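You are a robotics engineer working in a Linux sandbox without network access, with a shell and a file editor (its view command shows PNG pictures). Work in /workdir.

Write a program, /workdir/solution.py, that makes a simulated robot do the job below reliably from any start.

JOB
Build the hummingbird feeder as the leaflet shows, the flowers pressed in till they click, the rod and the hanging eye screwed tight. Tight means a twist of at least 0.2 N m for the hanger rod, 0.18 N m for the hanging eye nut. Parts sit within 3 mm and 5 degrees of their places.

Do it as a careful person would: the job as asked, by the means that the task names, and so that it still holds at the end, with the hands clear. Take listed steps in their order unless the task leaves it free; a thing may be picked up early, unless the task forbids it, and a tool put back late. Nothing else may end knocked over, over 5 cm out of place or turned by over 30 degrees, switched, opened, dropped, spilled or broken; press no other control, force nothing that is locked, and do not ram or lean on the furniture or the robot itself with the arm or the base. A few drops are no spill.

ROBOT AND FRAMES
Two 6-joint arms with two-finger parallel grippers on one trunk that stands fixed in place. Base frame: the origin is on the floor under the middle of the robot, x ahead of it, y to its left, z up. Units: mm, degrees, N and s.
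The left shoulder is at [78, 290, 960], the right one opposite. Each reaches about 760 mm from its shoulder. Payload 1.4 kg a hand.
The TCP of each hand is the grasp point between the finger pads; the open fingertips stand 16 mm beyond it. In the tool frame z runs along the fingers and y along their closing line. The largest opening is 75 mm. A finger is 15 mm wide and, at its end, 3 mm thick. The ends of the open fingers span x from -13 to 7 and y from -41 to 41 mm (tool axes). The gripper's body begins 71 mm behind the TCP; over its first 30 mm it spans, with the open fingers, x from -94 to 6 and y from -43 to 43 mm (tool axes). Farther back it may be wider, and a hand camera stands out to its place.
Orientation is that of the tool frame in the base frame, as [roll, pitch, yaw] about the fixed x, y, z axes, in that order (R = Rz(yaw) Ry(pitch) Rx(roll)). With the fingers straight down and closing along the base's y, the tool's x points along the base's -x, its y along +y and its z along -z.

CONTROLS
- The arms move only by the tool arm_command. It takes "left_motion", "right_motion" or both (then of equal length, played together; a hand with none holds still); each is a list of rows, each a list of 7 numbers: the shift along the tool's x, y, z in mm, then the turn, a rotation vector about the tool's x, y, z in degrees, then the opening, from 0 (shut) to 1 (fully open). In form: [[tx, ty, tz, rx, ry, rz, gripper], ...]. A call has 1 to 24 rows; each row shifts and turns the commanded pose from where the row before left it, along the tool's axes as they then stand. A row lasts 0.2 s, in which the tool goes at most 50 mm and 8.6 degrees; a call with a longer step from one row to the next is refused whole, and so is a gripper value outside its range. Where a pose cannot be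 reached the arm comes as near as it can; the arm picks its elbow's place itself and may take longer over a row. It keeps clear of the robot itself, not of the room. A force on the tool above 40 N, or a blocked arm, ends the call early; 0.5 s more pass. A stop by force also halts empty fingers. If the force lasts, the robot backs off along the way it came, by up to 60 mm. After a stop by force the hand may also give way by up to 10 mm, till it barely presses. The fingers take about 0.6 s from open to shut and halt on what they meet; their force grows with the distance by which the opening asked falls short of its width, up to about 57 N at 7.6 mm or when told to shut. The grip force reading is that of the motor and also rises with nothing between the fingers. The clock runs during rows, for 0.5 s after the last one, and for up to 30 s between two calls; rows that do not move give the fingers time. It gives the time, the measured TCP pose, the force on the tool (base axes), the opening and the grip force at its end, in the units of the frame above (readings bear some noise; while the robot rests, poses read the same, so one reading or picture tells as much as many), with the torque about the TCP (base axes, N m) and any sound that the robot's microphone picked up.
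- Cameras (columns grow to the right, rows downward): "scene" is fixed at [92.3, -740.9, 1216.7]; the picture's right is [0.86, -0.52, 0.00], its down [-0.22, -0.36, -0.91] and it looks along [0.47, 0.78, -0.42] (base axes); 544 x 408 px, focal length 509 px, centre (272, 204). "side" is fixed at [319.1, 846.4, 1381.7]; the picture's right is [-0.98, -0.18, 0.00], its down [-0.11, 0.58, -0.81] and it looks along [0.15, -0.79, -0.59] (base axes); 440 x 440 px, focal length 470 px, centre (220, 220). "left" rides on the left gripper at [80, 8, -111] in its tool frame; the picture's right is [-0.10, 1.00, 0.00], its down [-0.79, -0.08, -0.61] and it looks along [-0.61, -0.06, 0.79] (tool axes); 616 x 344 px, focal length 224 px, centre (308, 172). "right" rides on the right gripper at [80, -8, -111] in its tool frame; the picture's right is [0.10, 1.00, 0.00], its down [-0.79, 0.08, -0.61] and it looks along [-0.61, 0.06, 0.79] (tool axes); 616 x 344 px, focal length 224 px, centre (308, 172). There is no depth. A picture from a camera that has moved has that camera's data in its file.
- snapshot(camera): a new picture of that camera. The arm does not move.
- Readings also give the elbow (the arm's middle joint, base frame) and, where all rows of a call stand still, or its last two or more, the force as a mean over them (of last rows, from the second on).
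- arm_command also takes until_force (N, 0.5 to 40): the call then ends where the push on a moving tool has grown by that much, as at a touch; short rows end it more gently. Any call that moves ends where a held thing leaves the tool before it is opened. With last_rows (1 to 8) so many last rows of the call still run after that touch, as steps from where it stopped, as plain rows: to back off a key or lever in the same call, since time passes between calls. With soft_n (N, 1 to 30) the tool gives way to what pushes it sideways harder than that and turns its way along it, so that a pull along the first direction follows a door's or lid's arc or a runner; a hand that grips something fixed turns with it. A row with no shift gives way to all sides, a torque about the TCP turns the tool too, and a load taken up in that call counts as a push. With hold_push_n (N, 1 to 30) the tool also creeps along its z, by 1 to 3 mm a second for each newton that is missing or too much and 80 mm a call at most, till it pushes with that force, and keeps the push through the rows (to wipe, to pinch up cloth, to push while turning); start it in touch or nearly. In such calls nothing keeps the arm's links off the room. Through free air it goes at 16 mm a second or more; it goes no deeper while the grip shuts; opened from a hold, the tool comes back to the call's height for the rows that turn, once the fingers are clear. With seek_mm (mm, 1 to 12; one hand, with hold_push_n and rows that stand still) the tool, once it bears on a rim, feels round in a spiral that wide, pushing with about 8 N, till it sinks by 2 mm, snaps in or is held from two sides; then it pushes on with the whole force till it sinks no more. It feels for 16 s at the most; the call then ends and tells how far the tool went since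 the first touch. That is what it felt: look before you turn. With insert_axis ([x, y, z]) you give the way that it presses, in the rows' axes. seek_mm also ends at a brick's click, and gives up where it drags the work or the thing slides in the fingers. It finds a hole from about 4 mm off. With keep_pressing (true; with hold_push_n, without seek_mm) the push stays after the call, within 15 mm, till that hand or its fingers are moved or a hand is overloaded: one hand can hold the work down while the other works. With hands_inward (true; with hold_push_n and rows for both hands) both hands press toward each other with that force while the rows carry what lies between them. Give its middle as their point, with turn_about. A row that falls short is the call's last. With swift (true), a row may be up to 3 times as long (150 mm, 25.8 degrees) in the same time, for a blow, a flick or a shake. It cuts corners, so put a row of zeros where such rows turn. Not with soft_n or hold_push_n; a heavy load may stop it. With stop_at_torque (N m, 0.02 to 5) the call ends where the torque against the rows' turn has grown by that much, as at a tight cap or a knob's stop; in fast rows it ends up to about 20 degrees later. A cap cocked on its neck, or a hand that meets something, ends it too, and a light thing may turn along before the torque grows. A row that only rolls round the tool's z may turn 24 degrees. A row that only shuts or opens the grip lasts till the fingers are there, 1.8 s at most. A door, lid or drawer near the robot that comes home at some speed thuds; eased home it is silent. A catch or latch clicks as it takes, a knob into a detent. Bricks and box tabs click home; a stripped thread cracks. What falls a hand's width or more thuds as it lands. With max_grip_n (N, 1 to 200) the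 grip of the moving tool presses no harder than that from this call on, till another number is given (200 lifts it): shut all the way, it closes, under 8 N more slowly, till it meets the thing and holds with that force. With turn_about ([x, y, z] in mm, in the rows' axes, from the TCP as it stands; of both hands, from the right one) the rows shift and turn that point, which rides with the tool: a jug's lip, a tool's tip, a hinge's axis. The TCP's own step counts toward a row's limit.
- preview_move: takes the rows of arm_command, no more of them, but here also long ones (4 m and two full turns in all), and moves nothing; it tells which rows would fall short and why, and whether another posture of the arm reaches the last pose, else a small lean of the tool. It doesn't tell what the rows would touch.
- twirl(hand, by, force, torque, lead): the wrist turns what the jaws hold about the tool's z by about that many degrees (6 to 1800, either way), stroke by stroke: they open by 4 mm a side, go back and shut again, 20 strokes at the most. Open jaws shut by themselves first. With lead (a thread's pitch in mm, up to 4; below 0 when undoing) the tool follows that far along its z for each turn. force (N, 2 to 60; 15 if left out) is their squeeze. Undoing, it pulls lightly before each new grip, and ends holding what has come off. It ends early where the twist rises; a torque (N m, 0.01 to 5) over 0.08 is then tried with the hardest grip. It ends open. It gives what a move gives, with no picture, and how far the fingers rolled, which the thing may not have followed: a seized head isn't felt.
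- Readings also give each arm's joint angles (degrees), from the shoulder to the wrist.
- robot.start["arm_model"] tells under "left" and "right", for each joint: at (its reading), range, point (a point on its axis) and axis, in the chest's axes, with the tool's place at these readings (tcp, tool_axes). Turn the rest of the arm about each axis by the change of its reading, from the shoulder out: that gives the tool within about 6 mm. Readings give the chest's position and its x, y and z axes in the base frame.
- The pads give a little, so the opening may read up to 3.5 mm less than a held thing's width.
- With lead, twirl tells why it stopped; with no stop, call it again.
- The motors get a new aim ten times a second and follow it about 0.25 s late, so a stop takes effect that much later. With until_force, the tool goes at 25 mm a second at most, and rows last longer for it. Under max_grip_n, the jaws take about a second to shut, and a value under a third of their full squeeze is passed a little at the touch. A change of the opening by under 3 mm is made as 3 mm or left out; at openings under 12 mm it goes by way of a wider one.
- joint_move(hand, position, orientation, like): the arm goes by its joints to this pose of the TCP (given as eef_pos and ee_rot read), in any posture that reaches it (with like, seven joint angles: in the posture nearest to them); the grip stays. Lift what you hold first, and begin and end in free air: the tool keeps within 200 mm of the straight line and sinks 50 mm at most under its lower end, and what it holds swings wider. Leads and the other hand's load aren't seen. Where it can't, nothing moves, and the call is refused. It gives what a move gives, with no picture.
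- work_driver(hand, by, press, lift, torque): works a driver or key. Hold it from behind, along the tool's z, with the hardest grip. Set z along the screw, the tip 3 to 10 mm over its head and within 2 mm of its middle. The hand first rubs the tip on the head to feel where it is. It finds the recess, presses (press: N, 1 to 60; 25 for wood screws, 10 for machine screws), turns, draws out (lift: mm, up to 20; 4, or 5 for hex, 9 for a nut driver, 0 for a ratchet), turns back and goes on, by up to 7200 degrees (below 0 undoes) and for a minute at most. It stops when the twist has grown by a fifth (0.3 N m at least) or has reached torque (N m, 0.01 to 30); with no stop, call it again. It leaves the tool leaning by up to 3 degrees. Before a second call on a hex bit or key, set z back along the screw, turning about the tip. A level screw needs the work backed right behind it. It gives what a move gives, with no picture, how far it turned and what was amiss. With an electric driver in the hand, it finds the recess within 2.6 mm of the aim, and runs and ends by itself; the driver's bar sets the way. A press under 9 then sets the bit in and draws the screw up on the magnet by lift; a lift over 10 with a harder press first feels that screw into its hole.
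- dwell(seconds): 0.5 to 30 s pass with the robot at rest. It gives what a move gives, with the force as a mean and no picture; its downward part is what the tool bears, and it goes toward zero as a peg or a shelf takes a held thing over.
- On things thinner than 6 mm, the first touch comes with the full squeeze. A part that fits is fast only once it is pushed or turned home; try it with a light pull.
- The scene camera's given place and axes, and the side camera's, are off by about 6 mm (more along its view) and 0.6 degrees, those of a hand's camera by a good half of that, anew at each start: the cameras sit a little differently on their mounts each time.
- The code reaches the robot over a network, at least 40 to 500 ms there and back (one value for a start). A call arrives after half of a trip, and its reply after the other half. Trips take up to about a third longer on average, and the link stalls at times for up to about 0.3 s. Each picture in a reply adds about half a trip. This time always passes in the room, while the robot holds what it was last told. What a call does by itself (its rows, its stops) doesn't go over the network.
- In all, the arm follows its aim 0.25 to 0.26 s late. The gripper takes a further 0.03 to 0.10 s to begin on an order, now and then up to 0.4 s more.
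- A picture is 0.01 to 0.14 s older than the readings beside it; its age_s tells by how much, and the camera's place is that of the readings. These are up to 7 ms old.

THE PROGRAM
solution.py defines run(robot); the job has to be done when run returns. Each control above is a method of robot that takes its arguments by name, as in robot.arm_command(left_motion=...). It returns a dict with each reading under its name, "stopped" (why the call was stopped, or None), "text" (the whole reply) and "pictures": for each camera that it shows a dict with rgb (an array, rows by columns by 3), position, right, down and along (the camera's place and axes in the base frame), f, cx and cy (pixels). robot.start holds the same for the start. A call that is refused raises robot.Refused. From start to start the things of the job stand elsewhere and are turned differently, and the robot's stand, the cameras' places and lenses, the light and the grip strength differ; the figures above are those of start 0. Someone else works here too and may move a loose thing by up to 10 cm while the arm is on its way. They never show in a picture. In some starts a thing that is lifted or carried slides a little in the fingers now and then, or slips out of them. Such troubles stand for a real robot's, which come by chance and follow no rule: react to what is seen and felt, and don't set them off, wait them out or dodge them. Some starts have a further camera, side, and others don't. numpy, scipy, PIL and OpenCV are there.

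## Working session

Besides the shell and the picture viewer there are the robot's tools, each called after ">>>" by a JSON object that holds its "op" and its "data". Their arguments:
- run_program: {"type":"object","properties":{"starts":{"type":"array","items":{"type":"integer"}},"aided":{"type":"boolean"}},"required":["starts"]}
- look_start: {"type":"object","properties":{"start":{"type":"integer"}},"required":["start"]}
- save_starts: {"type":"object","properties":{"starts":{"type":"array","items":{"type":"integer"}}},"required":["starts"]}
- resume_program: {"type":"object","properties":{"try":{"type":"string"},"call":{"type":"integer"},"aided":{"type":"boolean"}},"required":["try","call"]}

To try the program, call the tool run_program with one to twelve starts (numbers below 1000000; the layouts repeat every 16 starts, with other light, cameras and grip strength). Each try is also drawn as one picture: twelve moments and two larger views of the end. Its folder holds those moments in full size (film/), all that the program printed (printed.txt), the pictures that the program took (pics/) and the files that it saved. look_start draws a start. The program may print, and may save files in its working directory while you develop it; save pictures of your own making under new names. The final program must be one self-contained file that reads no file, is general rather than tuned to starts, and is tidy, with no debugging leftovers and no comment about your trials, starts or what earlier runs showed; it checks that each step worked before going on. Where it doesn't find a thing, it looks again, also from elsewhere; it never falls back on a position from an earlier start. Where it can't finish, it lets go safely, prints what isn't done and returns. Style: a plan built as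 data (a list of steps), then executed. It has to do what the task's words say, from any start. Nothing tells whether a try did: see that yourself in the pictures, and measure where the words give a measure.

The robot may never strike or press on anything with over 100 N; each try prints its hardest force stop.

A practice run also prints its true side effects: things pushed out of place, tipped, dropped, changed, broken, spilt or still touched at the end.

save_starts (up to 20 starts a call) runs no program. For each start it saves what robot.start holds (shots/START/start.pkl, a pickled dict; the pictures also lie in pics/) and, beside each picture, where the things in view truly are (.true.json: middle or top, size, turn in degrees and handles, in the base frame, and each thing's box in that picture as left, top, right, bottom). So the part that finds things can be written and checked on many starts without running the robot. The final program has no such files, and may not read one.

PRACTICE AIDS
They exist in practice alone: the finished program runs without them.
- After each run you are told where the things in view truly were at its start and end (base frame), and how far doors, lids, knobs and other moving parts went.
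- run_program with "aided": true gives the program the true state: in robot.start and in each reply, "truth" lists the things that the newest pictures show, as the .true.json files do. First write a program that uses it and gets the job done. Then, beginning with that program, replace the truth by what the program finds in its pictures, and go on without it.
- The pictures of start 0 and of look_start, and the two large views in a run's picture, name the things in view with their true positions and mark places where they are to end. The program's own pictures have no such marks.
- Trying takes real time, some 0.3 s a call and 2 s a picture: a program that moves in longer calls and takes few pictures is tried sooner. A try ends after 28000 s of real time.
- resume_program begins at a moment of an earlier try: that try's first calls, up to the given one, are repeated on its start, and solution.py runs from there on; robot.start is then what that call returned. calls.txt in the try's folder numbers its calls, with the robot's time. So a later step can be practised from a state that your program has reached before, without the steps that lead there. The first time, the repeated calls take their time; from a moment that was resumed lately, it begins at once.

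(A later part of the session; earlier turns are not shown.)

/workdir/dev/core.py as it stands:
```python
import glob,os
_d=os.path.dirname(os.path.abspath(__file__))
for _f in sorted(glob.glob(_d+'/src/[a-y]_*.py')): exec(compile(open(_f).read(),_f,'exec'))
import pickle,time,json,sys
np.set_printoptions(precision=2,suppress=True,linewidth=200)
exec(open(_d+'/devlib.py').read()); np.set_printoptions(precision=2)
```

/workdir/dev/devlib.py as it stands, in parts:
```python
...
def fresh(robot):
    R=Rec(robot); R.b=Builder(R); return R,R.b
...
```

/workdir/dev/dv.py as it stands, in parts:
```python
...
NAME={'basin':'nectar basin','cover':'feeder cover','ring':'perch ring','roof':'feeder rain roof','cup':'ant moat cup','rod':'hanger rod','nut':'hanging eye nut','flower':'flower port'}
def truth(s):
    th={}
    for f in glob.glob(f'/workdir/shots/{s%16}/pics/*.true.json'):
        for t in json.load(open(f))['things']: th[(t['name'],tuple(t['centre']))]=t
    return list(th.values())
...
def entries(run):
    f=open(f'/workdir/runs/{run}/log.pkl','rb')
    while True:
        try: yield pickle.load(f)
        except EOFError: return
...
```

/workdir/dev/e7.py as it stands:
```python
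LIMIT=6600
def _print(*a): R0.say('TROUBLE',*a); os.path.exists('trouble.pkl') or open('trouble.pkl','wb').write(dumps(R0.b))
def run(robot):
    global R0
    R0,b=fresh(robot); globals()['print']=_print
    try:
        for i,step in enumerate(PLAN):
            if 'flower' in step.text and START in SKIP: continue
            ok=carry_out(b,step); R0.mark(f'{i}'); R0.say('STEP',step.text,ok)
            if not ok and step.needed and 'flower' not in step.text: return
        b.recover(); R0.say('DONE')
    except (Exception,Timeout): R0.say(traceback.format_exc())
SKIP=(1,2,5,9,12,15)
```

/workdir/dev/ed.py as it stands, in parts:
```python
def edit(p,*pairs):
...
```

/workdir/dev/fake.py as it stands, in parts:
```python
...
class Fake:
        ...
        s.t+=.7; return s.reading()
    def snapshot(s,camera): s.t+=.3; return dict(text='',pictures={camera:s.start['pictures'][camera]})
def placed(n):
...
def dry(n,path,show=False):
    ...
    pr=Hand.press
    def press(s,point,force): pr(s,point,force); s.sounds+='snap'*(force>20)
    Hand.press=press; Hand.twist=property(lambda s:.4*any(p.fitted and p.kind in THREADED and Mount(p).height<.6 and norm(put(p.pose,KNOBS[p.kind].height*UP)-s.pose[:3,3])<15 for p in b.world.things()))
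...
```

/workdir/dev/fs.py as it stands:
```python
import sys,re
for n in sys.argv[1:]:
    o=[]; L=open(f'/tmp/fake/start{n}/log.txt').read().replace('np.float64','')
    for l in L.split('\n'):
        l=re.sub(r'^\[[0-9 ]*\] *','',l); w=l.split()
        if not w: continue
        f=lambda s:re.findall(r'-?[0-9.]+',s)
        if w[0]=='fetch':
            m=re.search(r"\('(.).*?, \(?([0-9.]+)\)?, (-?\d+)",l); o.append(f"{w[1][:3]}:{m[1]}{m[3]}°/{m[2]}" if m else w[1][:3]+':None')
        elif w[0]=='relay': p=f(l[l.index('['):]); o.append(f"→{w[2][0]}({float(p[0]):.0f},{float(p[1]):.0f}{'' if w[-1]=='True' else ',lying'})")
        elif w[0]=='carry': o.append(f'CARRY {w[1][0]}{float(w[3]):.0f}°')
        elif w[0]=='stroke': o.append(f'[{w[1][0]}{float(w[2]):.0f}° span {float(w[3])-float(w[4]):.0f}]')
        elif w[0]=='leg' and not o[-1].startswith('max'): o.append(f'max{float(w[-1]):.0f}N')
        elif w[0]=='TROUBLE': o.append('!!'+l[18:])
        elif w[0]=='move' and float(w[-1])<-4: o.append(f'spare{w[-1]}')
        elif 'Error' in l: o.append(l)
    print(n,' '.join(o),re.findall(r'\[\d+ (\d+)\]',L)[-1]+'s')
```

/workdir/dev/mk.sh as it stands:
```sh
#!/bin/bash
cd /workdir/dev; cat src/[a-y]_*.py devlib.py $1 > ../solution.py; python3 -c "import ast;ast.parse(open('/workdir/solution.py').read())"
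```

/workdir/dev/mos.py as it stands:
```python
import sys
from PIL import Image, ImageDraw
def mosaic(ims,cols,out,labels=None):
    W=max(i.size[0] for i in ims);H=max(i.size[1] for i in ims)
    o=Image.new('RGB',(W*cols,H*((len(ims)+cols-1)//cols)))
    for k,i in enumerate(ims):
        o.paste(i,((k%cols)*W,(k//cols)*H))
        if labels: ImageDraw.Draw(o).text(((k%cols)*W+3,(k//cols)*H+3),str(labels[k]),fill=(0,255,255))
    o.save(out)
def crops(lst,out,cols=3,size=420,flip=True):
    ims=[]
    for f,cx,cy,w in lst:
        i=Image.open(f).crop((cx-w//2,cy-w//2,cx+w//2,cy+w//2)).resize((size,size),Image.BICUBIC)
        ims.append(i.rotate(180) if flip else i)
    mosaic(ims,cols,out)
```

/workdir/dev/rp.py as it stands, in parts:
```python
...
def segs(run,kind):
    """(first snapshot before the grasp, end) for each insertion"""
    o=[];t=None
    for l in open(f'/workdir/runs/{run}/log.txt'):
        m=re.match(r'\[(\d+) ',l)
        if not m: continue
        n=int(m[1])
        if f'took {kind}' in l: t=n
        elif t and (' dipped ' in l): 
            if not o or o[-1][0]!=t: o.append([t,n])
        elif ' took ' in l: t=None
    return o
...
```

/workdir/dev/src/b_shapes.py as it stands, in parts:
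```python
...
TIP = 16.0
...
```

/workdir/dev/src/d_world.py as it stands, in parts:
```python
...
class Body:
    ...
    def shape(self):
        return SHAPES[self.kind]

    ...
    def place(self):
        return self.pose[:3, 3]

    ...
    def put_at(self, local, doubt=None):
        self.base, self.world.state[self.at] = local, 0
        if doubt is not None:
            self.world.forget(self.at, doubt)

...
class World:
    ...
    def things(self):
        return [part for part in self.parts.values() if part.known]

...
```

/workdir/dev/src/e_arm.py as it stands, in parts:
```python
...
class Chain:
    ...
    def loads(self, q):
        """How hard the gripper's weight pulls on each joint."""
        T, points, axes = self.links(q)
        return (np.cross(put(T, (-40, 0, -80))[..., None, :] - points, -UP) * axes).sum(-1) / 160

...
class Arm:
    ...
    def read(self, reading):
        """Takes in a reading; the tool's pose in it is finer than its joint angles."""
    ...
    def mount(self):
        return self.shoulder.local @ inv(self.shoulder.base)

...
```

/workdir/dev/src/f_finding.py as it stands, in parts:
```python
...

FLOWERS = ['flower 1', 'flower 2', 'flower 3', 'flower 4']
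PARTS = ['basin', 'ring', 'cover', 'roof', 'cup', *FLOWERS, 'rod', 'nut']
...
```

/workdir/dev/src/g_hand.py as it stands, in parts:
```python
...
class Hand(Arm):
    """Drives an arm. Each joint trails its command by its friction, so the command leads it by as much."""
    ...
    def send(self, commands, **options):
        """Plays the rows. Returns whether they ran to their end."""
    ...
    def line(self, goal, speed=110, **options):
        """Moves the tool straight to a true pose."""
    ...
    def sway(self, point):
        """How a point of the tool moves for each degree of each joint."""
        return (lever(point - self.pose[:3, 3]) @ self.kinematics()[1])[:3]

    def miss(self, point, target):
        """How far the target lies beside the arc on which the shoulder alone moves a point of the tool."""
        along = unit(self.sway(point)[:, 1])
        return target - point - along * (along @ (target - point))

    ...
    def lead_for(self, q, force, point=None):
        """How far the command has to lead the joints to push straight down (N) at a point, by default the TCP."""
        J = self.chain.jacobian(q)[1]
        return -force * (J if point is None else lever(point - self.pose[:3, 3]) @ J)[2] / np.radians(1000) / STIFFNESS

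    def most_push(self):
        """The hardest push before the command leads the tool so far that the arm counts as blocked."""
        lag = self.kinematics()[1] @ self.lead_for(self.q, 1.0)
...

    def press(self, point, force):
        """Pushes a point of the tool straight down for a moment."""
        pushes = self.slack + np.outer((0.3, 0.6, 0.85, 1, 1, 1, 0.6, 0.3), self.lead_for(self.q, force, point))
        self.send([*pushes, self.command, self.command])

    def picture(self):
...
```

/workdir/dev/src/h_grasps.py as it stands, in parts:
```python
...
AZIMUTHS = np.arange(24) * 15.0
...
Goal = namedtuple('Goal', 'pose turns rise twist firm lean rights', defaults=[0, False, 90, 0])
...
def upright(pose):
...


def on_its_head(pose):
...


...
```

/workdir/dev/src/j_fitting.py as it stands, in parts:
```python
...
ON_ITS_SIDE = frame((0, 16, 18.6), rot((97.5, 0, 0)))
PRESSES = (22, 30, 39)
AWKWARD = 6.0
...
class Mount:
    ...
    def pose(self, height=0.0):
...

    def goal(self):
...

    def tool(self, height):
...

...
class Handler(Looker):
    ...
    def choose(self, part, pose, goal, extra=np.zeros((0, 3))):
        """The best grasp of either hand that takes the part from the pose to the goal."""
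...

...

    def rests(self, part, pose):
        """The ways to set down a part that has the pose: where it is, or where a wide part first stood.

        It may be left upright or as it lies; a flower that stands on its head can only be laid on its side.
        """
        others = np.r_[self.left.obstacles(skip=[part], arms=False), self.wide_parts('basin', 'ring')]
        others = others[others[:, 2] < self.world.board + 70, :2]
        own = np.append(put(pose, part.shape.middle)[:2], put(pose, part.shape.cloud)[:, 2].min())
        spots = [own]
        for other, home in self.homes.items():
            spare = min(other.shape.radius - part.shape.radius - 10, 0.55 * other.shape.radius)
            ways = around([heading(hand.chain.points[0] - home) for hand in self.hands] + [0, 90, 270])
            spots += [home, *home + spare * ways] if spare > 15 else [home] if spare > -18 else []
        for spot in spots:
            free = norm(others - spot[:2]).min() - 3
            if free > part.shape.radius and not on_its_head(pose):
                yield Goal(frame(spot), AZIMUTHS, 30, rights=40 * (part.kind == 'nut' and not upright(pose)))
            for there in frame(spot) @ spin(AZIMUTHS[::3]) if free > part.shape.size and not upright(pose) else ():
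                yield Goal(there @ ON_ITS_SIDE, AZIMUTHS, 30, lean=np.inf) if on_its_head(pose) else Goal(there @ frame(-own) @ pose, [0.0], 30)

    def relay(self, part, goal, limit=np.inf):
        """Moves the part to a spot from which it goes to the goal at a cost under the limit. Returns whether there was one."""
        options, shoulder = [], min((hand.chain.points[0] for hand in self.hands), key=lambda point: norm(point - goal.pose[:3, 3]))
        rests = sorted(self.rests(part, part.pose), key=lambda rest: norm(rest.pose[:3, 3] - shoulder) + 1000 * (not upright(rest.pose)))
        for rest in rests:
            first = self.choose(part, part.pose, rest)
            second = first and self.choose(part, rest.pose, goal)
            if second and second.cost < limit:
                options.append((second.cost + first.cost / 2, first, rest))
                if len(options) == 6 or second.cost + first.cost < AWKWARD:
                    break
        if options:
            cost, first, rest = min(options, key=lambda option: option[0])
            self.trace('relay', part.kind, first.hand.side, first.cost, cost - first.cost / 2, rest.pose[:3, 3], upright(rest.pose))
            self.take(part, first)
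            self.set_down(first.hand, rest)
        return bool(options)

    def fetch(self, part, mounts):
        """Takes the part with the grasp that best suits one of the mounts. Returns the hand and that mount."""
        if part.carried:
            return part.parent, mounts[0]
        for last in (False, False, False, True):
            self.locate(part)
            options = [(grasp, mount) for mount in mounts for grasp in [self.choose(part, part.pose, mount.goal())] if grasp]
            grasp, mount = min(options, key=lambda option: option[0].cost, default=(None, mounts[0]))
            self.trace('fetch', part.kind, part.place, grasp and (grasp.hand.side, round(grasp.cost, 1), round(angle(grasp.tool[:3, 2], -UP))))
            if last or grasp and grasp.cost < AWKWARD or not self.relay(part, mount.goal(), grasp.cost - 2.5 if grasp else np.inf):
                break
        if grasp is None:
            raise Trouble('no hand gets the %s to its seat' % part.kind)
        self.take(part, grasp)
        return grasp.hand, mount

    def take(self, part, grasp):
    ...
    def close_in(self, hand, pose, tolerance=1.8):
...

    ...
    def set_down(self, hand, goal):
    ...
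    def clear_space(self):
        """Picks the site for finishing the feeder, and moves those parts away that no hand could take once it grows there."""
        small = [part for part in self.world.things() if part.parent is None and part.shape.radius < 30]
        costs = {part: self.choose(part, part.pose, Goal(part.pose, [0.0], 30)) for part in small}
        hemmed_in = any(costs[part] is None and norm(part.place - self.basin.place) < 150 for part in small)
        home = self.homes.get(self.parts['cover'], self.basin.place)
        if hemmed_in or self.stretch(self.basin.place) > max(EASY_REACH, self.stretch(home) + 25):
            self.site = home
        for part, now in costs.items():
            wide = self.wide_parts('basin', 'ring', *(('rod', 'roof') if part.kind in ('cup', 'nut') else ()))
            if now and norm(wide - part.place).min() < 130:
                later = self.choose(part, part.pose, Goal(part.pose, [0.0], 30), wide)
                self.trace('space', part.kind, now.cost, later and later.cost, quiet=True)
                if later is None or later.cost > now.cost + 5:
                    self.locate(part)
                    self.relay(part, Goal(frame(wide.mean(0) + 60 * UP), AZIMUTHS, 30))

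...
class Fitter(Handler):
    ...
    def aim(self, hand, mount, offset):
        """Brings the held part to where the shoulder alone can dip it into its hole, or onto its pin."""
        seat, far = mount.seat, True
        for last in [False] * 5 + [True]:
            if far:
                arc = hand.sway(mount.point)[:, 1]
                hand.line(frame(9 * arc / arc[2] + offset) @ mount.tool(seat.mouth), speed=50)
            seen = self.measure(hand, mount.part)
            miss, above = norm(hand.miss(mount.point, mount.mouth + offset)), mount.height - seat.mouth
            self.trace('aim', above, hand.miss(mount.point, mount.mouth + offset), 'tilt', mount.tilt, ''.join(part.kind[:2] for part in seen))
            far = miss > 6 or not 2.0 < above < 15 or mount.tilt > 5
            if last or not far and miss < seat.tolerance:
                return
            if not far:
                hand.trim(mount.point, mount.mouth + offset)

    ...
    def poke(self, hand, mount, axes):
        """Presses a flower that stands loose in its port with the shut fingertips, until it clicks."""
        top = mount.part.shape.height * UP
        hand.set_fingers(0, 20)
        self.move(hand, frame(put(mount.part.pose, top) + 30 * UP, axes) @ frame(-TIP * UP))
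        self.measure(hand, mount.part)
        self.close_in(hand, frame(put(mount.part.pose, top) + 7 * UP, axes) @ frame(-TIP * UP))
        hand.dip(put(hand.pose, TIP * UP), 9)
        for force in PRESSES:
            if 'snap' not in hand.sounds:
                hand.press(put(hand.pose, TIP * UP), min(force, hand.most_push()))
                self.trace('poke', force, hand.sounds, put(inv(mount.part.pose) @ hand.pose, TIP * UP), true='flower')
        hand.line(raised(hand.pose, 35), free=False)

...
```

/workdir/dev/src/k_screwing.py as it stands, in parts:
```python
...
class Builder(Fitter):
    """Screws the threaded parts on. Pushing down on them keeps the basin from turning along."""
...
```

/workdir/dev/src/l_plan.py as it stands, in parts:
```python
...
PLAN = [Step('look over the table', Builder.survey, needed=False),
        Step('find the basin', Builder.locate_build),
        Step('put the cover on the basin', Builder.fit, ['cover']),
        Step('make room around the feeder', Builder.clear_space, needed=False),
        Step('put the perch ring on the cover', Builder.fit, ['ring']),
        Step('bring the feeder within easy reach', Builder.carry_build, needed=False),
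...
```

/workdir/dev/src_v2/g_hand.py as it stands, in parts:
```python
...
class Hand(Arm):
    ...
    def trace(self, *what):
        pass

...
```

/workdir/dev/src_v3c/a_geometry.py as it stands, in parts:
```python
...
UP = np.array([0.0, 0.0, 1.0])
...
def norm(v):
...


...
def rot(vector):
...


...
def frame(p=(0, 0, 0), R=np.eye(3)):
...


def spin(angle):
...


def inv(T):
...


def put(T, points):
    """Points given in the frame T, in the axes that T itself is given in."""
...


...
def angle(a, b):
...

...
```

View /tmp/c.png

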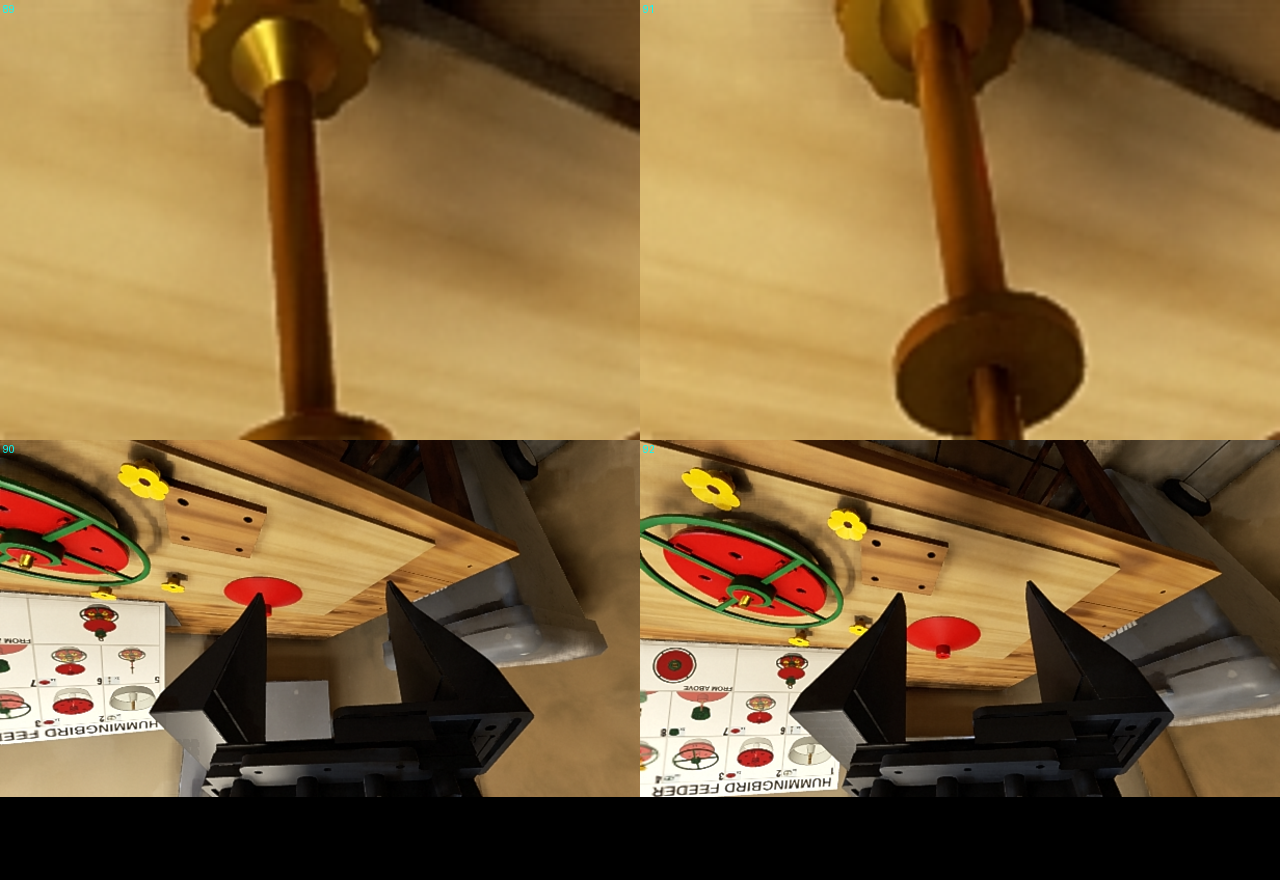

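```bash
cd /workdir/dev; python3 - <<'E'
from dv import *
for s in range(16):
    T=truth(s); B=[t for t in T if 'board' in t['name']]
    if not B: 
        print(s,'no board', [(t['name'][:12],t['centre']) for t in T if t['name'] in (NAME['basin'],NAME['cover'],NAME['ring'],NAME['roof'])]); continue
    B=B[0]; F=inv(frame(B['centre'])@spin(B['yaw']+90)); o=[]
    for k in ('basin','cover','ring','roof','cup','rod','nut','flower'):
        for t in T:
            if t['name']==NAME[k]:
                p=put(F,t['centre']); o.append(f"{k[:3]}({p[0]:.0f},{p[1]:.0f})")
    print(s,B['centre'][:2],' '.join(o))
E
grep -h "relay" ../runs/016_start*/log.txt | sed 's/  */ /g' | cut -c1-100
```

```text
0 [547.0, 71.0] bas(20,-36) cov(-90,301) rin(-70,-250) roo(80,250) cup(-116,13) rod(-31,-390) nut(-161,-392) flo(-149,87) flo(-155,-75) flo(-189,-20) flo(107,136)
1 [497.0, 224.0] bas(-60,0) cov(-88,301) rin(-85,-184) roo(128,254) cup(98,-146) rod(-32,-390) nut(36,-422) flo(103,-25) flo(-185,80) flo(55,96) flo(142,39)
2 [543.0, 182.0] bas(-67,16) cov(-88,301) rin(12,-240) roo(82,249) cup(-140,-175) rod(-33,-390) nut(-152,-393) flo(-188,61) flo(-187,-34) flo(105,123) flo(57,7)
3 [538.0, 20.0] bas(-63,43) cov(-90,300) rin(-70,-250) roo(119,117) cup(83,-156) rod(-30,-390) nut(-163,-421) flo(-183,155) flo(-158,-82) flo(-70,180) flo(137,-19)
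4 no board [('nectar basin', [478.0, 170.0, 778.0]), ('feeder cover', [448.0, 470.0, 758.0]), ('perch ring', [430.0, -46.0, 752.0]), ('feeder rain ', [660.0, 364.0, 766.0])]
5 [488.0, 220.0] bas(-60,0) cov(-128,274) rin(45,-239) roo(80,250) cup(-176,-139) rod(-30,-390) nut(66,-388) flo(-160,-1) flo(124,-1) flo(53,100) flo(-156,96)
6 no board [('nectar basin', [555.0, 68.0, 778.0]), ('feeder cover', [461.0, 381.0, 758.0]), ('perch ring', [564.0, -163.0, 752.0]), ('feeder rain ', [718.0, 303.0, 766.0])]
7 [538.0, 74.0] bas(-60,0) cov(-121,286) rin(-68,-250) roo(137,196) cup(50,-57) rod(-28,-390) nut(-139,-436) flo(-155,60) flo(52,2) flo(-88,86) flo(-54,-106)
8 [538.0, 170.0] bas(-60,0) cov(-90,300) rin(46,-240) roo(141,183) cup(-125,-110) rod(-30,-390) nut(-125,-451) flo(76,15) flo(-176,-7) flo(55,67) flo(-178,176)
9 [546.0, 74.0] bas(-60,0) cov(-90,300) rin(-70,-250) roo(160,178) cup(-94,-103) rod(-30,-390) nut(44,-413) flo(-164,18) flo(-183,164) flo(7,185) flo(120,-113)
10 no board [('nectar basin', [479.0, 215.0, 778.0]), ('feeder cover', [451.0, 528.0, 758.0]), ('perch ring', [448.0, -46.0, 752.0]), ('feeder rain ', [659.0, 358.0, 766.0])]
11 [535.0, 146.0] bas(-43,35) cov(-89,301) rin(63,-202) roo(80,250) cup(-106,-211) rod(-31,-390) nut(-146,-404) flo(77,33) flo(-152,86) flo(83,133) flo(-181,-186)
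12 no board [('nectar basin', [474.0, 179.0, 778.0]), ('feeder cover', [451.0, 480.0, 758.0]), ('perch ring', [459.0, -70.0, 752.0]), ('feeder rain ', [720.0, 426.0, 765.0])]
13 [526.0, 34.0] bas(-27,51) cov(-117,309) rin(-70,-250) roo(133,234) cup(-125,-110) rod(-30,-390) nut(-73,-381) flo(108,41) flo(-131,-19) flo(15,-105) flo(-45,-118)
14 [538.0, 20.0] bas(-70,-38) cov(-90,300) rin(-70,-250) roo(156,220) cup(71,-43) rod(-30,-390) nut(-89,-432) flo(67,64) flo(-161,161) flo(-27,186) flo(124,86)
15 [537.0, 207.0] bas(-18,28) cov(-89,301) rin(-53,-254) roo(153,254) cup(-41,-115) rod(-33,-389) nut(-193,-294) flo(-122,-9) flo(92,-49) flo(123,122) flo(44,-119)
[539 898] relay flower left 1.64 2.71 [556.0, 76.4, 748.1] True
[615 1018] relay rod right 2.63 0.91 [524.7, 57.5, 748.1] True
[96 147] relay rod left 3.86 0.11 [393.7, 488.9, 741.5] True
[307 510] relay nut right 7.18 2.53 [376.7, -9.4, 742.5] True
[440 574] relay rod right 1.64 17.79 [561.3, -48.2, 744.6] True
[458 606] relay rod left 2.9 0.36 [415.3, 418.1, 744.4] True
[696 995] relay nut right 6.46 38.72 [391.0, -274.5, 740.7] True
[713 1036] relay nut left 3.86 1.56 [415.3, 418.1, 744.4] True
 if last or grasp and grasp.cost < AWKWARD or not self.relay(part, mount.goal(), grasp.cost - 2.5 if
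 File "solution.py", line 1723, in relay
[73 110] relay rod left 5.66 0.37 [448.2, 516.9, 745.8] True
[256 444] relay roof left 6.24 1.87 [459.2, -70.3, 744.7] True
[308 528] relay cup left 3.38 0.4 [420.2, 466.8, 745.8] True
[318 546] relay cup left 3.86 0.4 [420.2, 466.8, 745.8] True
[442 715] relay nut left 4.5 85.69 [419.6, 445.3, 758.9] False
[464 761] relay nut left 5.19 2.06 [448.2, 516.9, 745.8] True
[112 164] relay rod left 5.5 0.37 [485.8, 226.4, 743.1] True
[274 440] relay roof left 3.87 1.86 [490.9, -61.3, 742.2] True
[69 118] relay rod left 7.02 0.37 [454.6, 516.4, 748.2] True
[359 631] relay nut left 5.69 1.46 [420.8, 463.9, 748.2] True
[360 535] relay flower right 5.92 1.4 [438.3, 41.4, 745.6] True
[561 824] relay flower left 1.02 4.91 [430.0, 73.4, 748.8] False
[621 926] relay rod right 0.89 0.1 [433.9, 82.8, 745.6] True
[191 283] relay flower left 1.66 1.4 [401.1, 467.4, 743.6] True
[245 360] relay rod left 7.02 0.3 [434.5, 520.9, 743.6] True
[447 715] relay cup left 2.73 0.37 [406.8, 470.2, 743.6] True
[72 115] relay rod left 3.86 0.1 [340.8, 463.5, 748.1] True
[728 959] relay rod right 2.62 0.38 [508.2, 78.8, 748.3] True
[144 241] relay flower left 2.33 1.24 [443.2, 149.0, 746.0] True
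[229 380] relay flower left 4.82 1.32 [442.1, 39.1, 746.4] True
[278 469] relay rod right 0.88 0.11 [438.0, 80.2, 746.4] True
[681 1206] relay nut right 5.33 1.82 [468.5, 97.8, 746.4] True
[694 1233] relay nut right 5.12 1.88 [468.5, 97.8, 746.4] True
[704 1254] relay nut right 5.32 1.85 [468.5, 97.8, 746.4] True
[99 145] relay rod right 1.13 0.1 [449.1, 86.5, 742.9] True
[265 417] relay roof left 3.86 5.7 [473.1, -180.6, 742.9] True
```

```bash
cd /workdir/dev; cat > /tmp/e.py <<'E'
from ed import edit
edit('j_fitting.py',
 ("    def rests(self",'''    def inland(self, spot):
        """The spot, drawn in from the board's long edges toward the middle of where the wide parts first stood."""
        middle = np.mean([self.homes.get(part, part.place)[0] for part in self.world.things() if part.shape.radius > 50])
        return np.r_[np.clip(spot[0], middle - 80, middle + 80), spot[1:]]

    def rests(self'''),
 ("            spots += [home, *home + spare * ways] if spare > 15 else [home] if spare > -18 else []\n",
  "            spots += map(self.inland, [home, *home + spare * ways] if spare > 15 else [home] if spare > -18 else [])\n"),
 ("home = self.homes.get(self.parts['cover'], self.basin.place)","home = self.inland(self.homes.get(self.parts['cover'], self.basin.place))"),
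)
E
python3 - < /tmp/e.py; sed -i 's/^SKIP=.*/SKIP=()/' e7.py; time KEYS=xxx ./fk.sh e7.py 0 1 2 3 4 5 6 7 8 9 10 11 12 13 14 15 | cut -c1-300; python3 fs.py 0 1 2 3 4 5 6 7 8 9 10 11 12 13 14 15
```

```text
; == 0 834s cpu 24; 
; == 1 802s cpu 29; 
; == 2 820s cpu 27; 
; == 3 875s cpu 28; 
; == 4 848s cpu 30; 
; == 5 779s cpu 27; 
; == 6 840s cpu 27; 
; == 7 815s cpu 26; 
;                                   ~~~~~~^^^^^^^^^^^^^;   File "/workdir/dev/src/j_fitting.py", line 337, in click;     hand.press(mount.point, min(force, hand.most_push()));     ~~~~~~~~~~^^^^^^^^^^^^^^^^^^^^^^^^^^^^^^^^^^^^^^^^^^^;   File "/workdir/dev/fake.py", line 50, in press;     def press(s
; == 9 897s cpu 29; 
; == 10 833s cpu 33; 
; == 11 832s cpu 45; 
;                                   ~~~~~~^^^^^^^^^^^^^;   File "/workdir/dev/src/j_fitting.py", line 337, in click;     hand.press(mount.point, min(force, hand.most_push()));     ~~~~~~~~~~^^^^^^^^^^^^^^^^^^^^^^^^^^^^^^^^^^^^^^^^^^^;   File "/workdir/dev/fake.py", line 50, in press;     def press(s
; == 13 868s cpu 33; 
; == 14 892s cpu 36; 
; == 15 882s cpu 32; 
0 cov:l30°/1.7 rin:r38°/5.5 CARRY l30° flo:l0°/1.2 flo:l0°/1.2 flo:l0°/1.3 flo:l30°/7.9 →l(537,51) flo:l15°/2.5 rod:None →r(537,51) rod:l23°/0.8 [l8° span 225] max37N roo:l23°/1.6 cup:l15°/0.3 nut:None →r(537,51) nut:l15°/1.5 [l8° span 225] max38N 834s
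1 cov:l0°/0.1 rin:l8°/3.1 flo:l0°/1.2 flo:l8°/1.3 flo:l23°/2.3 flo:l30°/7.1 →l(394,491) flo:l0°/1.2 rod:l38°/19.1 →l(394,491) rod:l8°/0.1 [l0° span 225] max38N roo:l30°/2.3 cup:l30°/3.2 nut:None →r(412,-7) nut:l15°/1.2 [l0° span 225] max39N 802s
2 cov:l0°/0.1 rin:l38°/5.5 flo:l8°/1.4 flo:l8°/1.8 flo:l23°/3.0 flo:l30°/7.8 →l(446,448) flo:l0°/1.3 rod:l60°/97.3 →l(450,518) rod:l8°/0.3 [l8° span 225] max33N roo:l30°/2.3 cup:l15°/0.4 nut:None →l(450,481) nut:l15°/1.2 [l8° span 180] max36N 820s
3 cov:l8°/0.1 rin:r23°/3.8 CARRY l8° flo:l25°/2.7 flo:l8°/1.3 flo:l0°/1.3 flo:l53°/68.1 →r(475,98) flo:l0°/1.3 rod:None →r(444,80) rod:l8°/0.1 [l8° span 225] max38N roo:l38°/5.2 cup:None →r(451,77) cup:l15°/0.3 nut:r88°/283.7 →r(444,80) nut:l15°/1.2 [l8° span 225] max39N 875s
4 cov:l0°/0.1 rin:l15°/3.1 flo:l0°/1.2 flo:l0°/1.3 flo:l0°/1.6 flo:l30°/7.4 →l(431,437) flo:l8°/1.3 rod:r53°/63.7 →l(448,507) rod:l15°/0.3 [l8° span 225] max32N roo:l30°/3.3 cup:l38°/12.5 →l(424,458) cup:l15°/0.4 nut:r88°/279.4 →r(424,-72) nut:l15°/1.3 [l8° span 150] max35N 848s
5 cov:l0°/0.1 rin:l23°/4.6 flo:l0°/1.2 flo:l23°/5.0 flo:l0°/1.5 flo:l23°/2.6 rod:l38°/18.6 →l(392,457) rod:l8°/0.1 [l8° span 225] max39N roo:l23°/1.5 cup:l15°/1.0 nut:None →r(494,7) nut:l15°/1.2 [l8° span 225] max41N 779s
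6 cov:l23°/0.9 rin:r38°/5.6 CARRY l22° flo:l8°/3.2 flo:l0°/1.3 flo:l0°/1.3 flo:l15°/2.5 rod:None →r(523,83) rod:l15°/0.5 [l0° span 225] max32N roo:l45°/15.3 cup:l15°/0.7 nut:None →r(527,47) nut:l15°/1.5 [l15° span 158] max32N 840s
7 cov:l8°/0.1 rin:r23°/3.9 CARRY l8° flo:l0°/1.2 flo:l28°/3.9 flo:l23°/2.8 flo:l23°/5.8 rod:None →r(447,90) rod:l8°/0.1 [l8° span 225] max40N roo:l38°/5.2 cup:l30°/3.2 nut:None →r(447,90) nut:l15°/1.2 [l8° span 225] max41N 815s
8 cov:l0°/0.1 rin:l45°/8.6 flo:l0°/1.2 flo:l23°/2.5 TypeError: can't multiply sequence by non-int of type 'numpy.bool' 149s
9 cov:l8°/0.1 rin:r30°/5.0 CARRY l8° flo:l0°/1.2 flo:l0°/1.2 flo:l8°/1.4 flo:l53°/66.6 →r(455,91) flo:l0°/1.3 rod:None →r(455,91) rod:l8°/0.1 [l0° span 225] max36N roo:l45°/15.2 →l(476,-176) roo:l38°/5.5 cup:l15°/0.3 nut:None →r(455,91) nut:l15°/1.2 [l8° span 218] max38N 897s
10 cov:l0°/0.1 →l(429,512) rin:l15°/3.3 flo:l30°/8.9 →l(451,565) flo:l0°/1.4 flo:l8°/1.3 flo:l23°/2.7 flo:l23°/4.2 rod:l53°/63.5 →l(451,565) rod:l15°/0.3 [l0° span 225] max33N roo:l30°/2.9 cup:l15°/0.3 nut:None →r(429,-72) nut:l15°/1.2 [l8° span 188] max36N 833s
11 cov:l8°/0.1 rin:l45°/8.3 flo:l8°/1.4 flo:l18°/3.0 flo:l23°/2.3 flo:l23°/5.3 rod:r53°/65.8 →l(456,408) rod:l15°/0.3 [l8° span 225] max31N roo:l23°/1.5 cup:l15°/0.5 nut:None →r(396,-260) nut:l45°/38.3 →l(456,408) nut:l15°/1.6 [l15° span 150] max30N 832s
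12 cov:l0°/0.1 rin:l23°/3.7 flo:l23°/3.0 TypeError: can't multiply sequence by non-int of type 'numpy.bool' 116s
13 cov:l8°/0.2 rin:r30°/4.9 CARRY l8° flo:l0°/1.2 flo:l23°/3.1 flo:l30°/8.2 →r(467,100) flo:l0°/1.3 flo:l38°/19.4 →l(467,100) flo:l0°/1.4 rod:None →r(467,100) rod:l8°/0.1 [l8° span 225] max40N roo:l30°/2.5 cup:l15°/0.3 nut:None →r(499,50) nut:l15°/1.2 [l8° span 225] max41N 868s
14 cov:l15°/0.4 rin:r15°/3.3 CARRY l15° flo:l0°/1.2 flo:l0°/1.2 flo:l30°/7.6 →l(440,4) flo:l8°/1.5 flo:l38°/19.7 →l(440,4) flo:l8°/1.5 rod:None →r(440,4) rod:l15°/0.3 [l8° span 225] max38N roo:l38°/6.3 cup:l38°/13.3 →r(446,-1) cup:l15°/0.3 nut:None →r(440,-38) nut:l15°/1.2 [l8° span 225] max40N 892s
15 cov:l8°/0.1 rin:l23°/4.0 flo:l15°/2.2 flo:l23°/2.6 flo:l30°/7.7 →l(452,468) flo:l0°/1.3 flo:l30°/8.0 →l(452,468) flo:l8°/1.4 rod:l53°/63.5 →l(452,468) rod:l15°/0.3 [l8° span 225] max30N roo:l38°/8.7 →l(452,505) roo:l23°/1.5 cup:l23°/1.3 nut:l80°/224.2 →l(452,542) nut:l23°/1.9 [l22° span 142] max23N 882s
real	3m51.037s
user	7m16.489s
sys	0m12.752s
```

```bash
cd /workdir/dev; sed -i "s/s.sounds+='snap'\*(force>20)/s.sounds+='snap'*int(force>20)/" fake.py; for n in 0 1 2 3 4 5 6 7 8 9 10 11 12 13 14 15; do echo -n "$n: "; grep " press 22" /tmp/fake/start$n/log.txt | awk '{printf "%.0f ", $5}'; echo; done; cat > /tmp/a.py <<'E'
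from dv import *
for s in (0,3,4,6,7,11):
    run=f'016_start{s}'; P={}
    for l in open(f'/workdir/runs/{run}/log.txt'):
        w=l.replace('[','').replace(']','').split()
        if len(w)>3 and w[2]=='press': P[int(w[0])]=(w[3],'snap' in l)
    b=None;o=[]
    for e in entries(run):
        if e[0]=='snapshot' and e[4] is not None: pre=e[4]
        if e[1] in P:
            b=loads(pre); h=b.left if b.left.held else b.right
            o.append(f"{P[e[1]][0]}{'*' if P[e[1]][1] else ''}{'B' if e[3]['stopped'] else ''}"+(f"(max{h.most_push():.0f},{angle(h.pose[:3,2],-UP):.0f}°)" if P[e[1]][0]=='22' else ''))
    print(s,' '.join(o))
E
python3 - < /tmp/a.py
```

```text
0: 36 51 40 39 
1: 39 38 28 49 
2: 31 43 27 35 
3: 30 37 54 42 
4: 44 34 36 30 
5: 58 25 43 33 
6: 36 33 37 27 
7: 40 27 34 31 
8: 44 
9: 36 51 38 43 
10: 43 32 27 23 
11: 29 26 25 25 
12: 
13: 59 27 46 47 
14: 37 54 42 43 
15: 24 25 34 30 
0 22(max37,1°) 30* 22*(max54,2°) 22(max42,1°) 30* 22(max33,20°) 30*
3 22(max31,24°) 30* 22(max49,13°) 30* 22(max35,13°) 30* 22*(max30,25°)
4 22(max43,3°) 30 37* 22(max33,2°) 30* 22*(max37,2°) 22(max29,6°) 30*
6 22*(max28,13°) 22(max51,1°) 30* 22(max35,13°) 30* 22(max36,4°) 30 37 45B 22(max25,19°) 30 37 45B
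7 22(max44,2°) 30* 22*(max45,3°) 22(max40,20°) 30* 22(max56,3°) 30*
11 22*(max39,4°) 22(max27,20°) 30 37 45B 22(max28,21°) 30 37B 45B 22(max30,22°) 30 37 45B 22(max30,21°) 30 37 45B 22(max30,20°) 30 37 45B 22*(max41,4°) 22(max25,19°) 30* 22(max27,19°) 30*
```

```bash
cd /workdir/dev; cat > /tmp/e.py <<'E'
from ed import edit
edit('g_hand.py',('''        """Pushes a point of the tool straight down for a moment."""
        pushes = self.slack + np.outer((0.3, 0.6, 0.85, 1, 1, 1, 0.6, 0.3), self.lead_for(self.q, force, point))
        self.send([*pushes, self.command, self.command])
''','''        """Pushes a point of the tool straight down for a moment; such a short push may be a little harder."""
        lead = self.lead_for(self.q, min(force, 1.3 * self.most_push()), point)
        self.send([*self.slack + np.outer((0.3, 0.6, 0.85, 1, 1, 1, 0.6, 0.3), lead), self.command, self.command])
'''))
edit('j_fitting.py',("min(force, hand.most_push())","force"),("(22, 30, 39)","(22, 30, 38)"))
E
python3 - < /tmp/e.py
cat > e8.py <<'E'
# fake-only: a flower on its head, and a click that needs the poke
exec(open('/workdir/dev/e7.py').read())
_run=run
def run(robot):
    R,b=fresh(robot)
    for n in ('flower 1','flower 2'):
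        p=b.parts[n]; p.put_at(frame(p.place+23.3*UP,rot((180,0,0))),[1]*6)
    lg=Builder.let_go
    def let_go(s,h,parent):
        p=h.held; lg(s,h,parent)
        if parent is None and p.kind=='flower' and angle(p.pose[:3,2],UP)>90:
            a=p.pose[:3,2]; R_=rot(np.cross(a,UP)/norm(np.cross(a,UP))*(angle(a,UP)-61))@p.pose[:3,:3]; p.put_at(frame(np.r_[p.place[:2],747],R_),[1]*6)
    Builder.let_go=let_go
    pr=Hand.press
    def press(s,point,force):
        pr(s,point,force)
        if s.held: s.sounds=''
    Hand.press=press
    sf=Hand.set_fingers
    def set_fingers(s,w,force=None):
        return sf(s,15 if w==0 and force==25 else .01 if w==0 and force==20 and not b.parts['rod'].fitted else w,force)
    Hand.set_fingers=set_fingers
    PLAN[10:]=[]
    _run(robot)
E
KEYS=xxx ./fk.sh e8.py 0 2 3 5 8 11 12 15 | cut -c1-300; python3 fs.py 0 2 3 5 8 11 12 15; grep -v "  \. " /tmp/fake/start0/log.txt | sed 's/  */ /g' | sed -n 22,48p | cut -c1-150
```

```text
Still running in the background as job /tmp/bash_jobs.1000/8602c938f5b6 (pid 9969).
```

```bash
cat /tmp/bash_jobs.1000/8602c938f5b6/{stdout,stderr,rc} 2>&1 | cut -c1-300; ps aux | grep fake | head -5; for n in 0 2; do wc -l /tmp/fake/start$n/log.txt; grep -v "  \. " /tmp/fake/start$n/log.txt | sed 's/  */ /g' | tail -12 | cut -c1-150; done
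```

```text
; == 0 439s cpu 85; 
; == 2 392s cpu 72; 
; == 3 428s cpu 75; 
; == 5 365s cpu 33; 
; == 8 366s cpu 56; 
; == 11 379s cpu 40; 
; == 12 388s cpu 57; 
; == 15 372s cpu 753; 
0 cov:l30°/1.7 rin:r38°/5.5 CARRY l30° flo:None →r(568,19,lying) flo:l18°/3.7 flo:l0°/1.2 flo:None →r(404,-18,lying) flo:l18°/2.7 flo:l30°/7.7 →l(537,51) flo:l23°/2.2 439s
2 cov:l0°/0.1 rin:l38°/5.5 flo:None →l(446,464,lying) flo:l25°/3.8 flo:None →l(458,436,lying) flo:l25°/3.8 flo:l23°/2.5 flo:l30°/7.1 →l(446,448) flo:l0°/1.2 392s
3 cov:l8°/0.1 rin:r23°/3.8 CARRY l8° flo:None →l(486,74,lying) flo:l25°/3.9 flo:None →l(460,51,lying) flo:l25°/4.0 flo:l0°/1.3 flo:l53°/67.4 →r(475,98) flo:l0°/1.2 428s
5 cov:l0°/0.1 rin:l23°/4.6 flo:l0°/1.2 flo:None →l(381,468,lying) flo:l28°/4.8 flo:l8°/1.3 flo:None →l(381,468,lying) flo:l28°/5.3 365s
8 cov:l0°/0.1 rin:l45°/8.6 flo:l0°/1.2 flo:None →l(479,426,lying) flo:l25°/3.7 flo:l15°/2.4 flo:None →l(479,426,lying) flo:l25°/4.4 366s
11 cov:l8°/0.1 →l(456,392,lying) rin:l45°/8.3 flo:None →l(468,471,lying) flo:l25°/3.8 flo:l18°/3.0 flo:l28°/4.7 flo:l23°/2.3 379s
12 cov:l0°/0.1 rin:l23°/3.7 flo:None →l(445,463,lying) flo:l25°/3.8 flo:l0°/1.2 flo:None →l(457,436,lying) flo:l25°/4.4 flo:l30°/7.4 →l(445,447) flo:l8°/1.3 388s
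15 cov:l8°/0.1 rin:l23°/4.0 flo:None →l(464,476,lying) flo:l25°/4.0 flo:l23°/2.6 flo:None !!press in flower 3: no hand gets the flower to its seat. flo:None !!press in flower 3: no hand gets the flower to its seat. flo:None !!press in flower 3: no hand gets the flower to its seat. flo:None !!press i
[62 85] CHECKPOINT 4
[62 85] STEP put the perch ring on the cover True
[62 85] carry left 1.64 30.0 [452.0, 370.0, 744.1]
[71 100] took basin 5.6 [-0.0, 0.0, 0.0, -0.0, -0.0, -0.0]
[79 115] CHECKPOINT 5
[79 115] STEP bring the feeder within easy reach True
[81 118] fetch flower [397.0, 155.0, 767.8] None
[81 118] relay flower right 6.76 126.57 [568.1, 19.0, 762.9] False
[90 134] took flower 15.0 [-0.3, -0.0, 0.1, 0.0, -0.0, 0.0]
[99 153] fetch flower [564.6, 17.4, 747.0] ('left', np.float64(3.7), 18)
[107 164] took flower 29.5 [0.0, 0.0, 0.0, 0.0, 0.0, -0.0]
[114 173] aim 8.6 [0.2, 1.4, -0.0] tilt 0.47 ricoricoflfl
[117 176] aim 8.6 [0.2, 1.4, -0.0] tilt 0.47 ricoricoflfl
[120 178] aim 9.1 [0.2, 0.1, -0.1] tilt 0.08 ricoricoflfl
[123 180] dipped -5.52 aside 2.59 tilt 2.09
[124 184] press 22 29.98 2.47 2.59
[127 187] press 30 29.98 2.47 2.59
[130 190] press 38 29.98 2.47 2.59
[136 195] released True 1.3 0.0 0.0 -0.0 True
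[143 205] poke 22 snap [3.4, 1.2, 20.7]
[144 208] CHECKPOINT 6
[144 208] STEP press in flower 1 True
[147 214] fetch flower [358.0, 48.0, 735.5] ('left', np.float64(1.2), 0)
[155 224] took flower 29.5 [0.2, -0.0, 0.3, 0.0, 0.0, -0.0]
[162 235] aim 8.64 [0.2, 0.3, -0.1] tilt 0.1 ricoricoflfl
[165 237] dipped -5.87 aside 2.79 tilt 2.02
[166 241] press 22 36.23 2.13 2.79
0
agent    10030  0.0  0.0   4320  2644 ?        S    21:33   0:00 grep fake
139 /tmp/fake/start0/log.txt
[263 380] fetch flower [533.2, 53.2, 741.5] ('left', np.float64(2.2), 23)
[271 391] took flower 29.5 [-0.2, -0.0, 0.0, 0.1, -0.0, 0.1]
[278 401] aim 9.19 [0.1, -0.2, -0.1] tilt 0.04 ricoricoflfl
[281 403] dipped -5.49 aside 2.96 tilt 2.45
[282 407] press 22 29.9 2.51 2.96
[285 410] press 30 29.9 2.51 2.96
[288 413] press 38 29.9 2.51 2.96
[294 418] released True 1.3 0.0 0.0 -0.0 True
[301 428] poke 22 snap [-3.4, -0.7, 21.4]
[302 430] CHECKPOINT 9
[302 430] STEP press in flower 4 True
[306 439] DONE
131 /tmp/fake/start2/log.txt
[237 335] fetch flower [441.0, 445.5, 741.3] ('left', np.float64(1.2), 0)
[245 346] took flower 29.5 [-0.1, 0.0, 0.0, -0.0, -0.0, 0.1]
[252 354] aim 9.03 [0.3, -0.0, -0.1] tilt 0.02 ricoricoflfl
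[255 357] dipped -5.24 aside 2.93 tilt 2.19
[256 360] press 22 45.34 2.75 2.93
[259 363] press 30 45.34 2.75 2.93
[262 367] press 38 45.34 2.75 2.93
[268 371] released True 1.3 0.0 0.0 -0.0 True
[275 381] poke 22 snap [-3.9, -0.1, 21.0]
[276 384] CHECKPOINT 9
[276 384] STEP press in flower 4 True
[280 392] DONE
```

```bash
cd /workdir/dev; cat > /tmp/e.py <<'E'
from ed import edit
edit('j_fitting.py',
 ("    def relay(self","    def fetch(",
'''    def relay(self, part, goal, limit=np.inf):
        """Moves the part to a spot from which it goes to the goal at a cost under the limit. Returns whether there was one.

        With no limit and no such spot, it is at least brought nearer.
        """
        options, nearer, shoulder = [], [], min((hand.chain.points[0] for hand in self.hands), key=lambda point: norm(point - goal.pose[:3, 3]))
        rests = sorted(self.rests(part, part.pose), key=lambda rest: norm(rest.pose[:3, 3] - shoulder) + 1000 * (not upright(rest.pose)))
        for rest in rests:
            first = self.choose(part, part.pose, rest)
            second = first and self.choose(part, rest.pose, goal)
            if second and second.cost < limit:
                options.append((second.cost + first.cost / 2, first, rest))
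                if len(options) == 6 or second.cost + first.cost < AWKWARD:
                    break
            elif first and limit == np.inf and norm(rest.pose[:3, 3] - shoulder) < norm(part.place - shoulder) - 40:
                nearer.append((first.cost + norm(rest.pose[:3, 3] - shoulder) / 10, first, rest))
        cost, first, rest = min(options or nearer, key=lambda option: option[0], default=(None, None, None))
        if first:
            self.trace('relay', part.kind, first.hand.side, first.cost, cost - first.cost / 2, rest.pose[:3, 3], upright(rest.pose))
            self.take(part, first)
            self.set_down(first.hand, rest)
        return first is not None

'''),
 ("It may be left upright or as it lies; a flower that stands on its head can only be laid on its side.",
  "It may be left as it is or be set upright; a flower that stands on its head can only be laid on its side."),
 ("""                yield Goal(there @ ON_ITS_SIDE, AZIMUTHS, 30, lean=np.inf) if on_its_head(pose) else Goal(there @ frame(-own) @ pose, [0.0], 30)
""","""                yield Goal(there @ frame(-own) @ pose, [0.0], 30, lean=np.inf)
                if on_its_head(pose):
                    yield Goal(there @ ON_ITS_SIDE, AZIMUTHS, 30, lean=np.inf)
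"""),
 ("""        self.close_in(hand, frame(put(mount.part.pose, top) + 7 * UP, axes) @ frame(-TIP * UP))
""","""        self.close_in(hand, frame(put(mount.part.pose, top) + hand.above(put(hand.pose, TIP * UP), 7), axes) @ frame(-TIP * UP))
"""),
 ("""                arc = hand.sway(mount.point)[:, 1]
                hand.line(frame(9 * arc / arc[2] + offset) @ mount.tool(seat.mouth), speed=50)
""","""                hand.line(frame(hand.above(mount.point, 9) + offset) @ mount.tool(seat.mouth), speed=50)
"""))
edit('g_hand.py',('''    def miss(self, point, target):
        """How far the target lies beside the arc on which the shoulder alone moves a point of the tool."""
''','''    def above(self, point, height):
        """The shift that raises a point of the tool along the arc on which the shoulder alone moves it."""
        along = self.sway(point)[:, 1]
        return height * along / along[2]

    def miss(self, point, target):
        """How far the target lies beside that arc."""
'''))
E
python3 - < /tmp/e.py; (KEYS=xxx timeout 500 ./fk.sh e8.py 15 1 | cut -c1-300; python3 fs.py 15 1; grep poke /tmp/fake/start1/log.txt)
```

```text
; == 15 392s cpu 146; 
; == 1 451s cpu 62; 
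15 cov:l8°/0.1 rin:l23°/4.0 flo:None →l(464,476,lying) flo:l25°/4.0 flo:l23°/2.6 flo:None →l(452,468,lying) flo:l18°/3.1 flo:l30°/7.4 →l(452,468) flo:l0°/1.2 392s
1 cov:l0°/0.1 →l(394,475,lying) rin:l8°/3.1 flo:None →l(379,79,lying) flo:r35°/13.3 →r(382,75) flo:l0°/1.2 flo:l28°/6.0 →l(388,484) flo:l0°/1.2 flo:l8°/1.3 flo:l30°/7.1 →l(394,491) flo:l0°/1.2 451s
[153 227]     poke 22 snap [-0.6, -1.3, 20.9]
[210 304]     poke 22 snap [-0.7, 1.0, 21.2]
[252 359]     poke 22 snap [-0.5, 0.2, 21.5]
[310 440]     poke 22 snap [-1.0, 0.5, 21.3]
```

```bash
cd /workdir/dev; sed -i 's/^LIMIT=.*/LIMIT=8400/' e7.py; ./mk.sh e7.py; rm -rf src_v4; cp -r src src_v4
```

```text
(no output)
```

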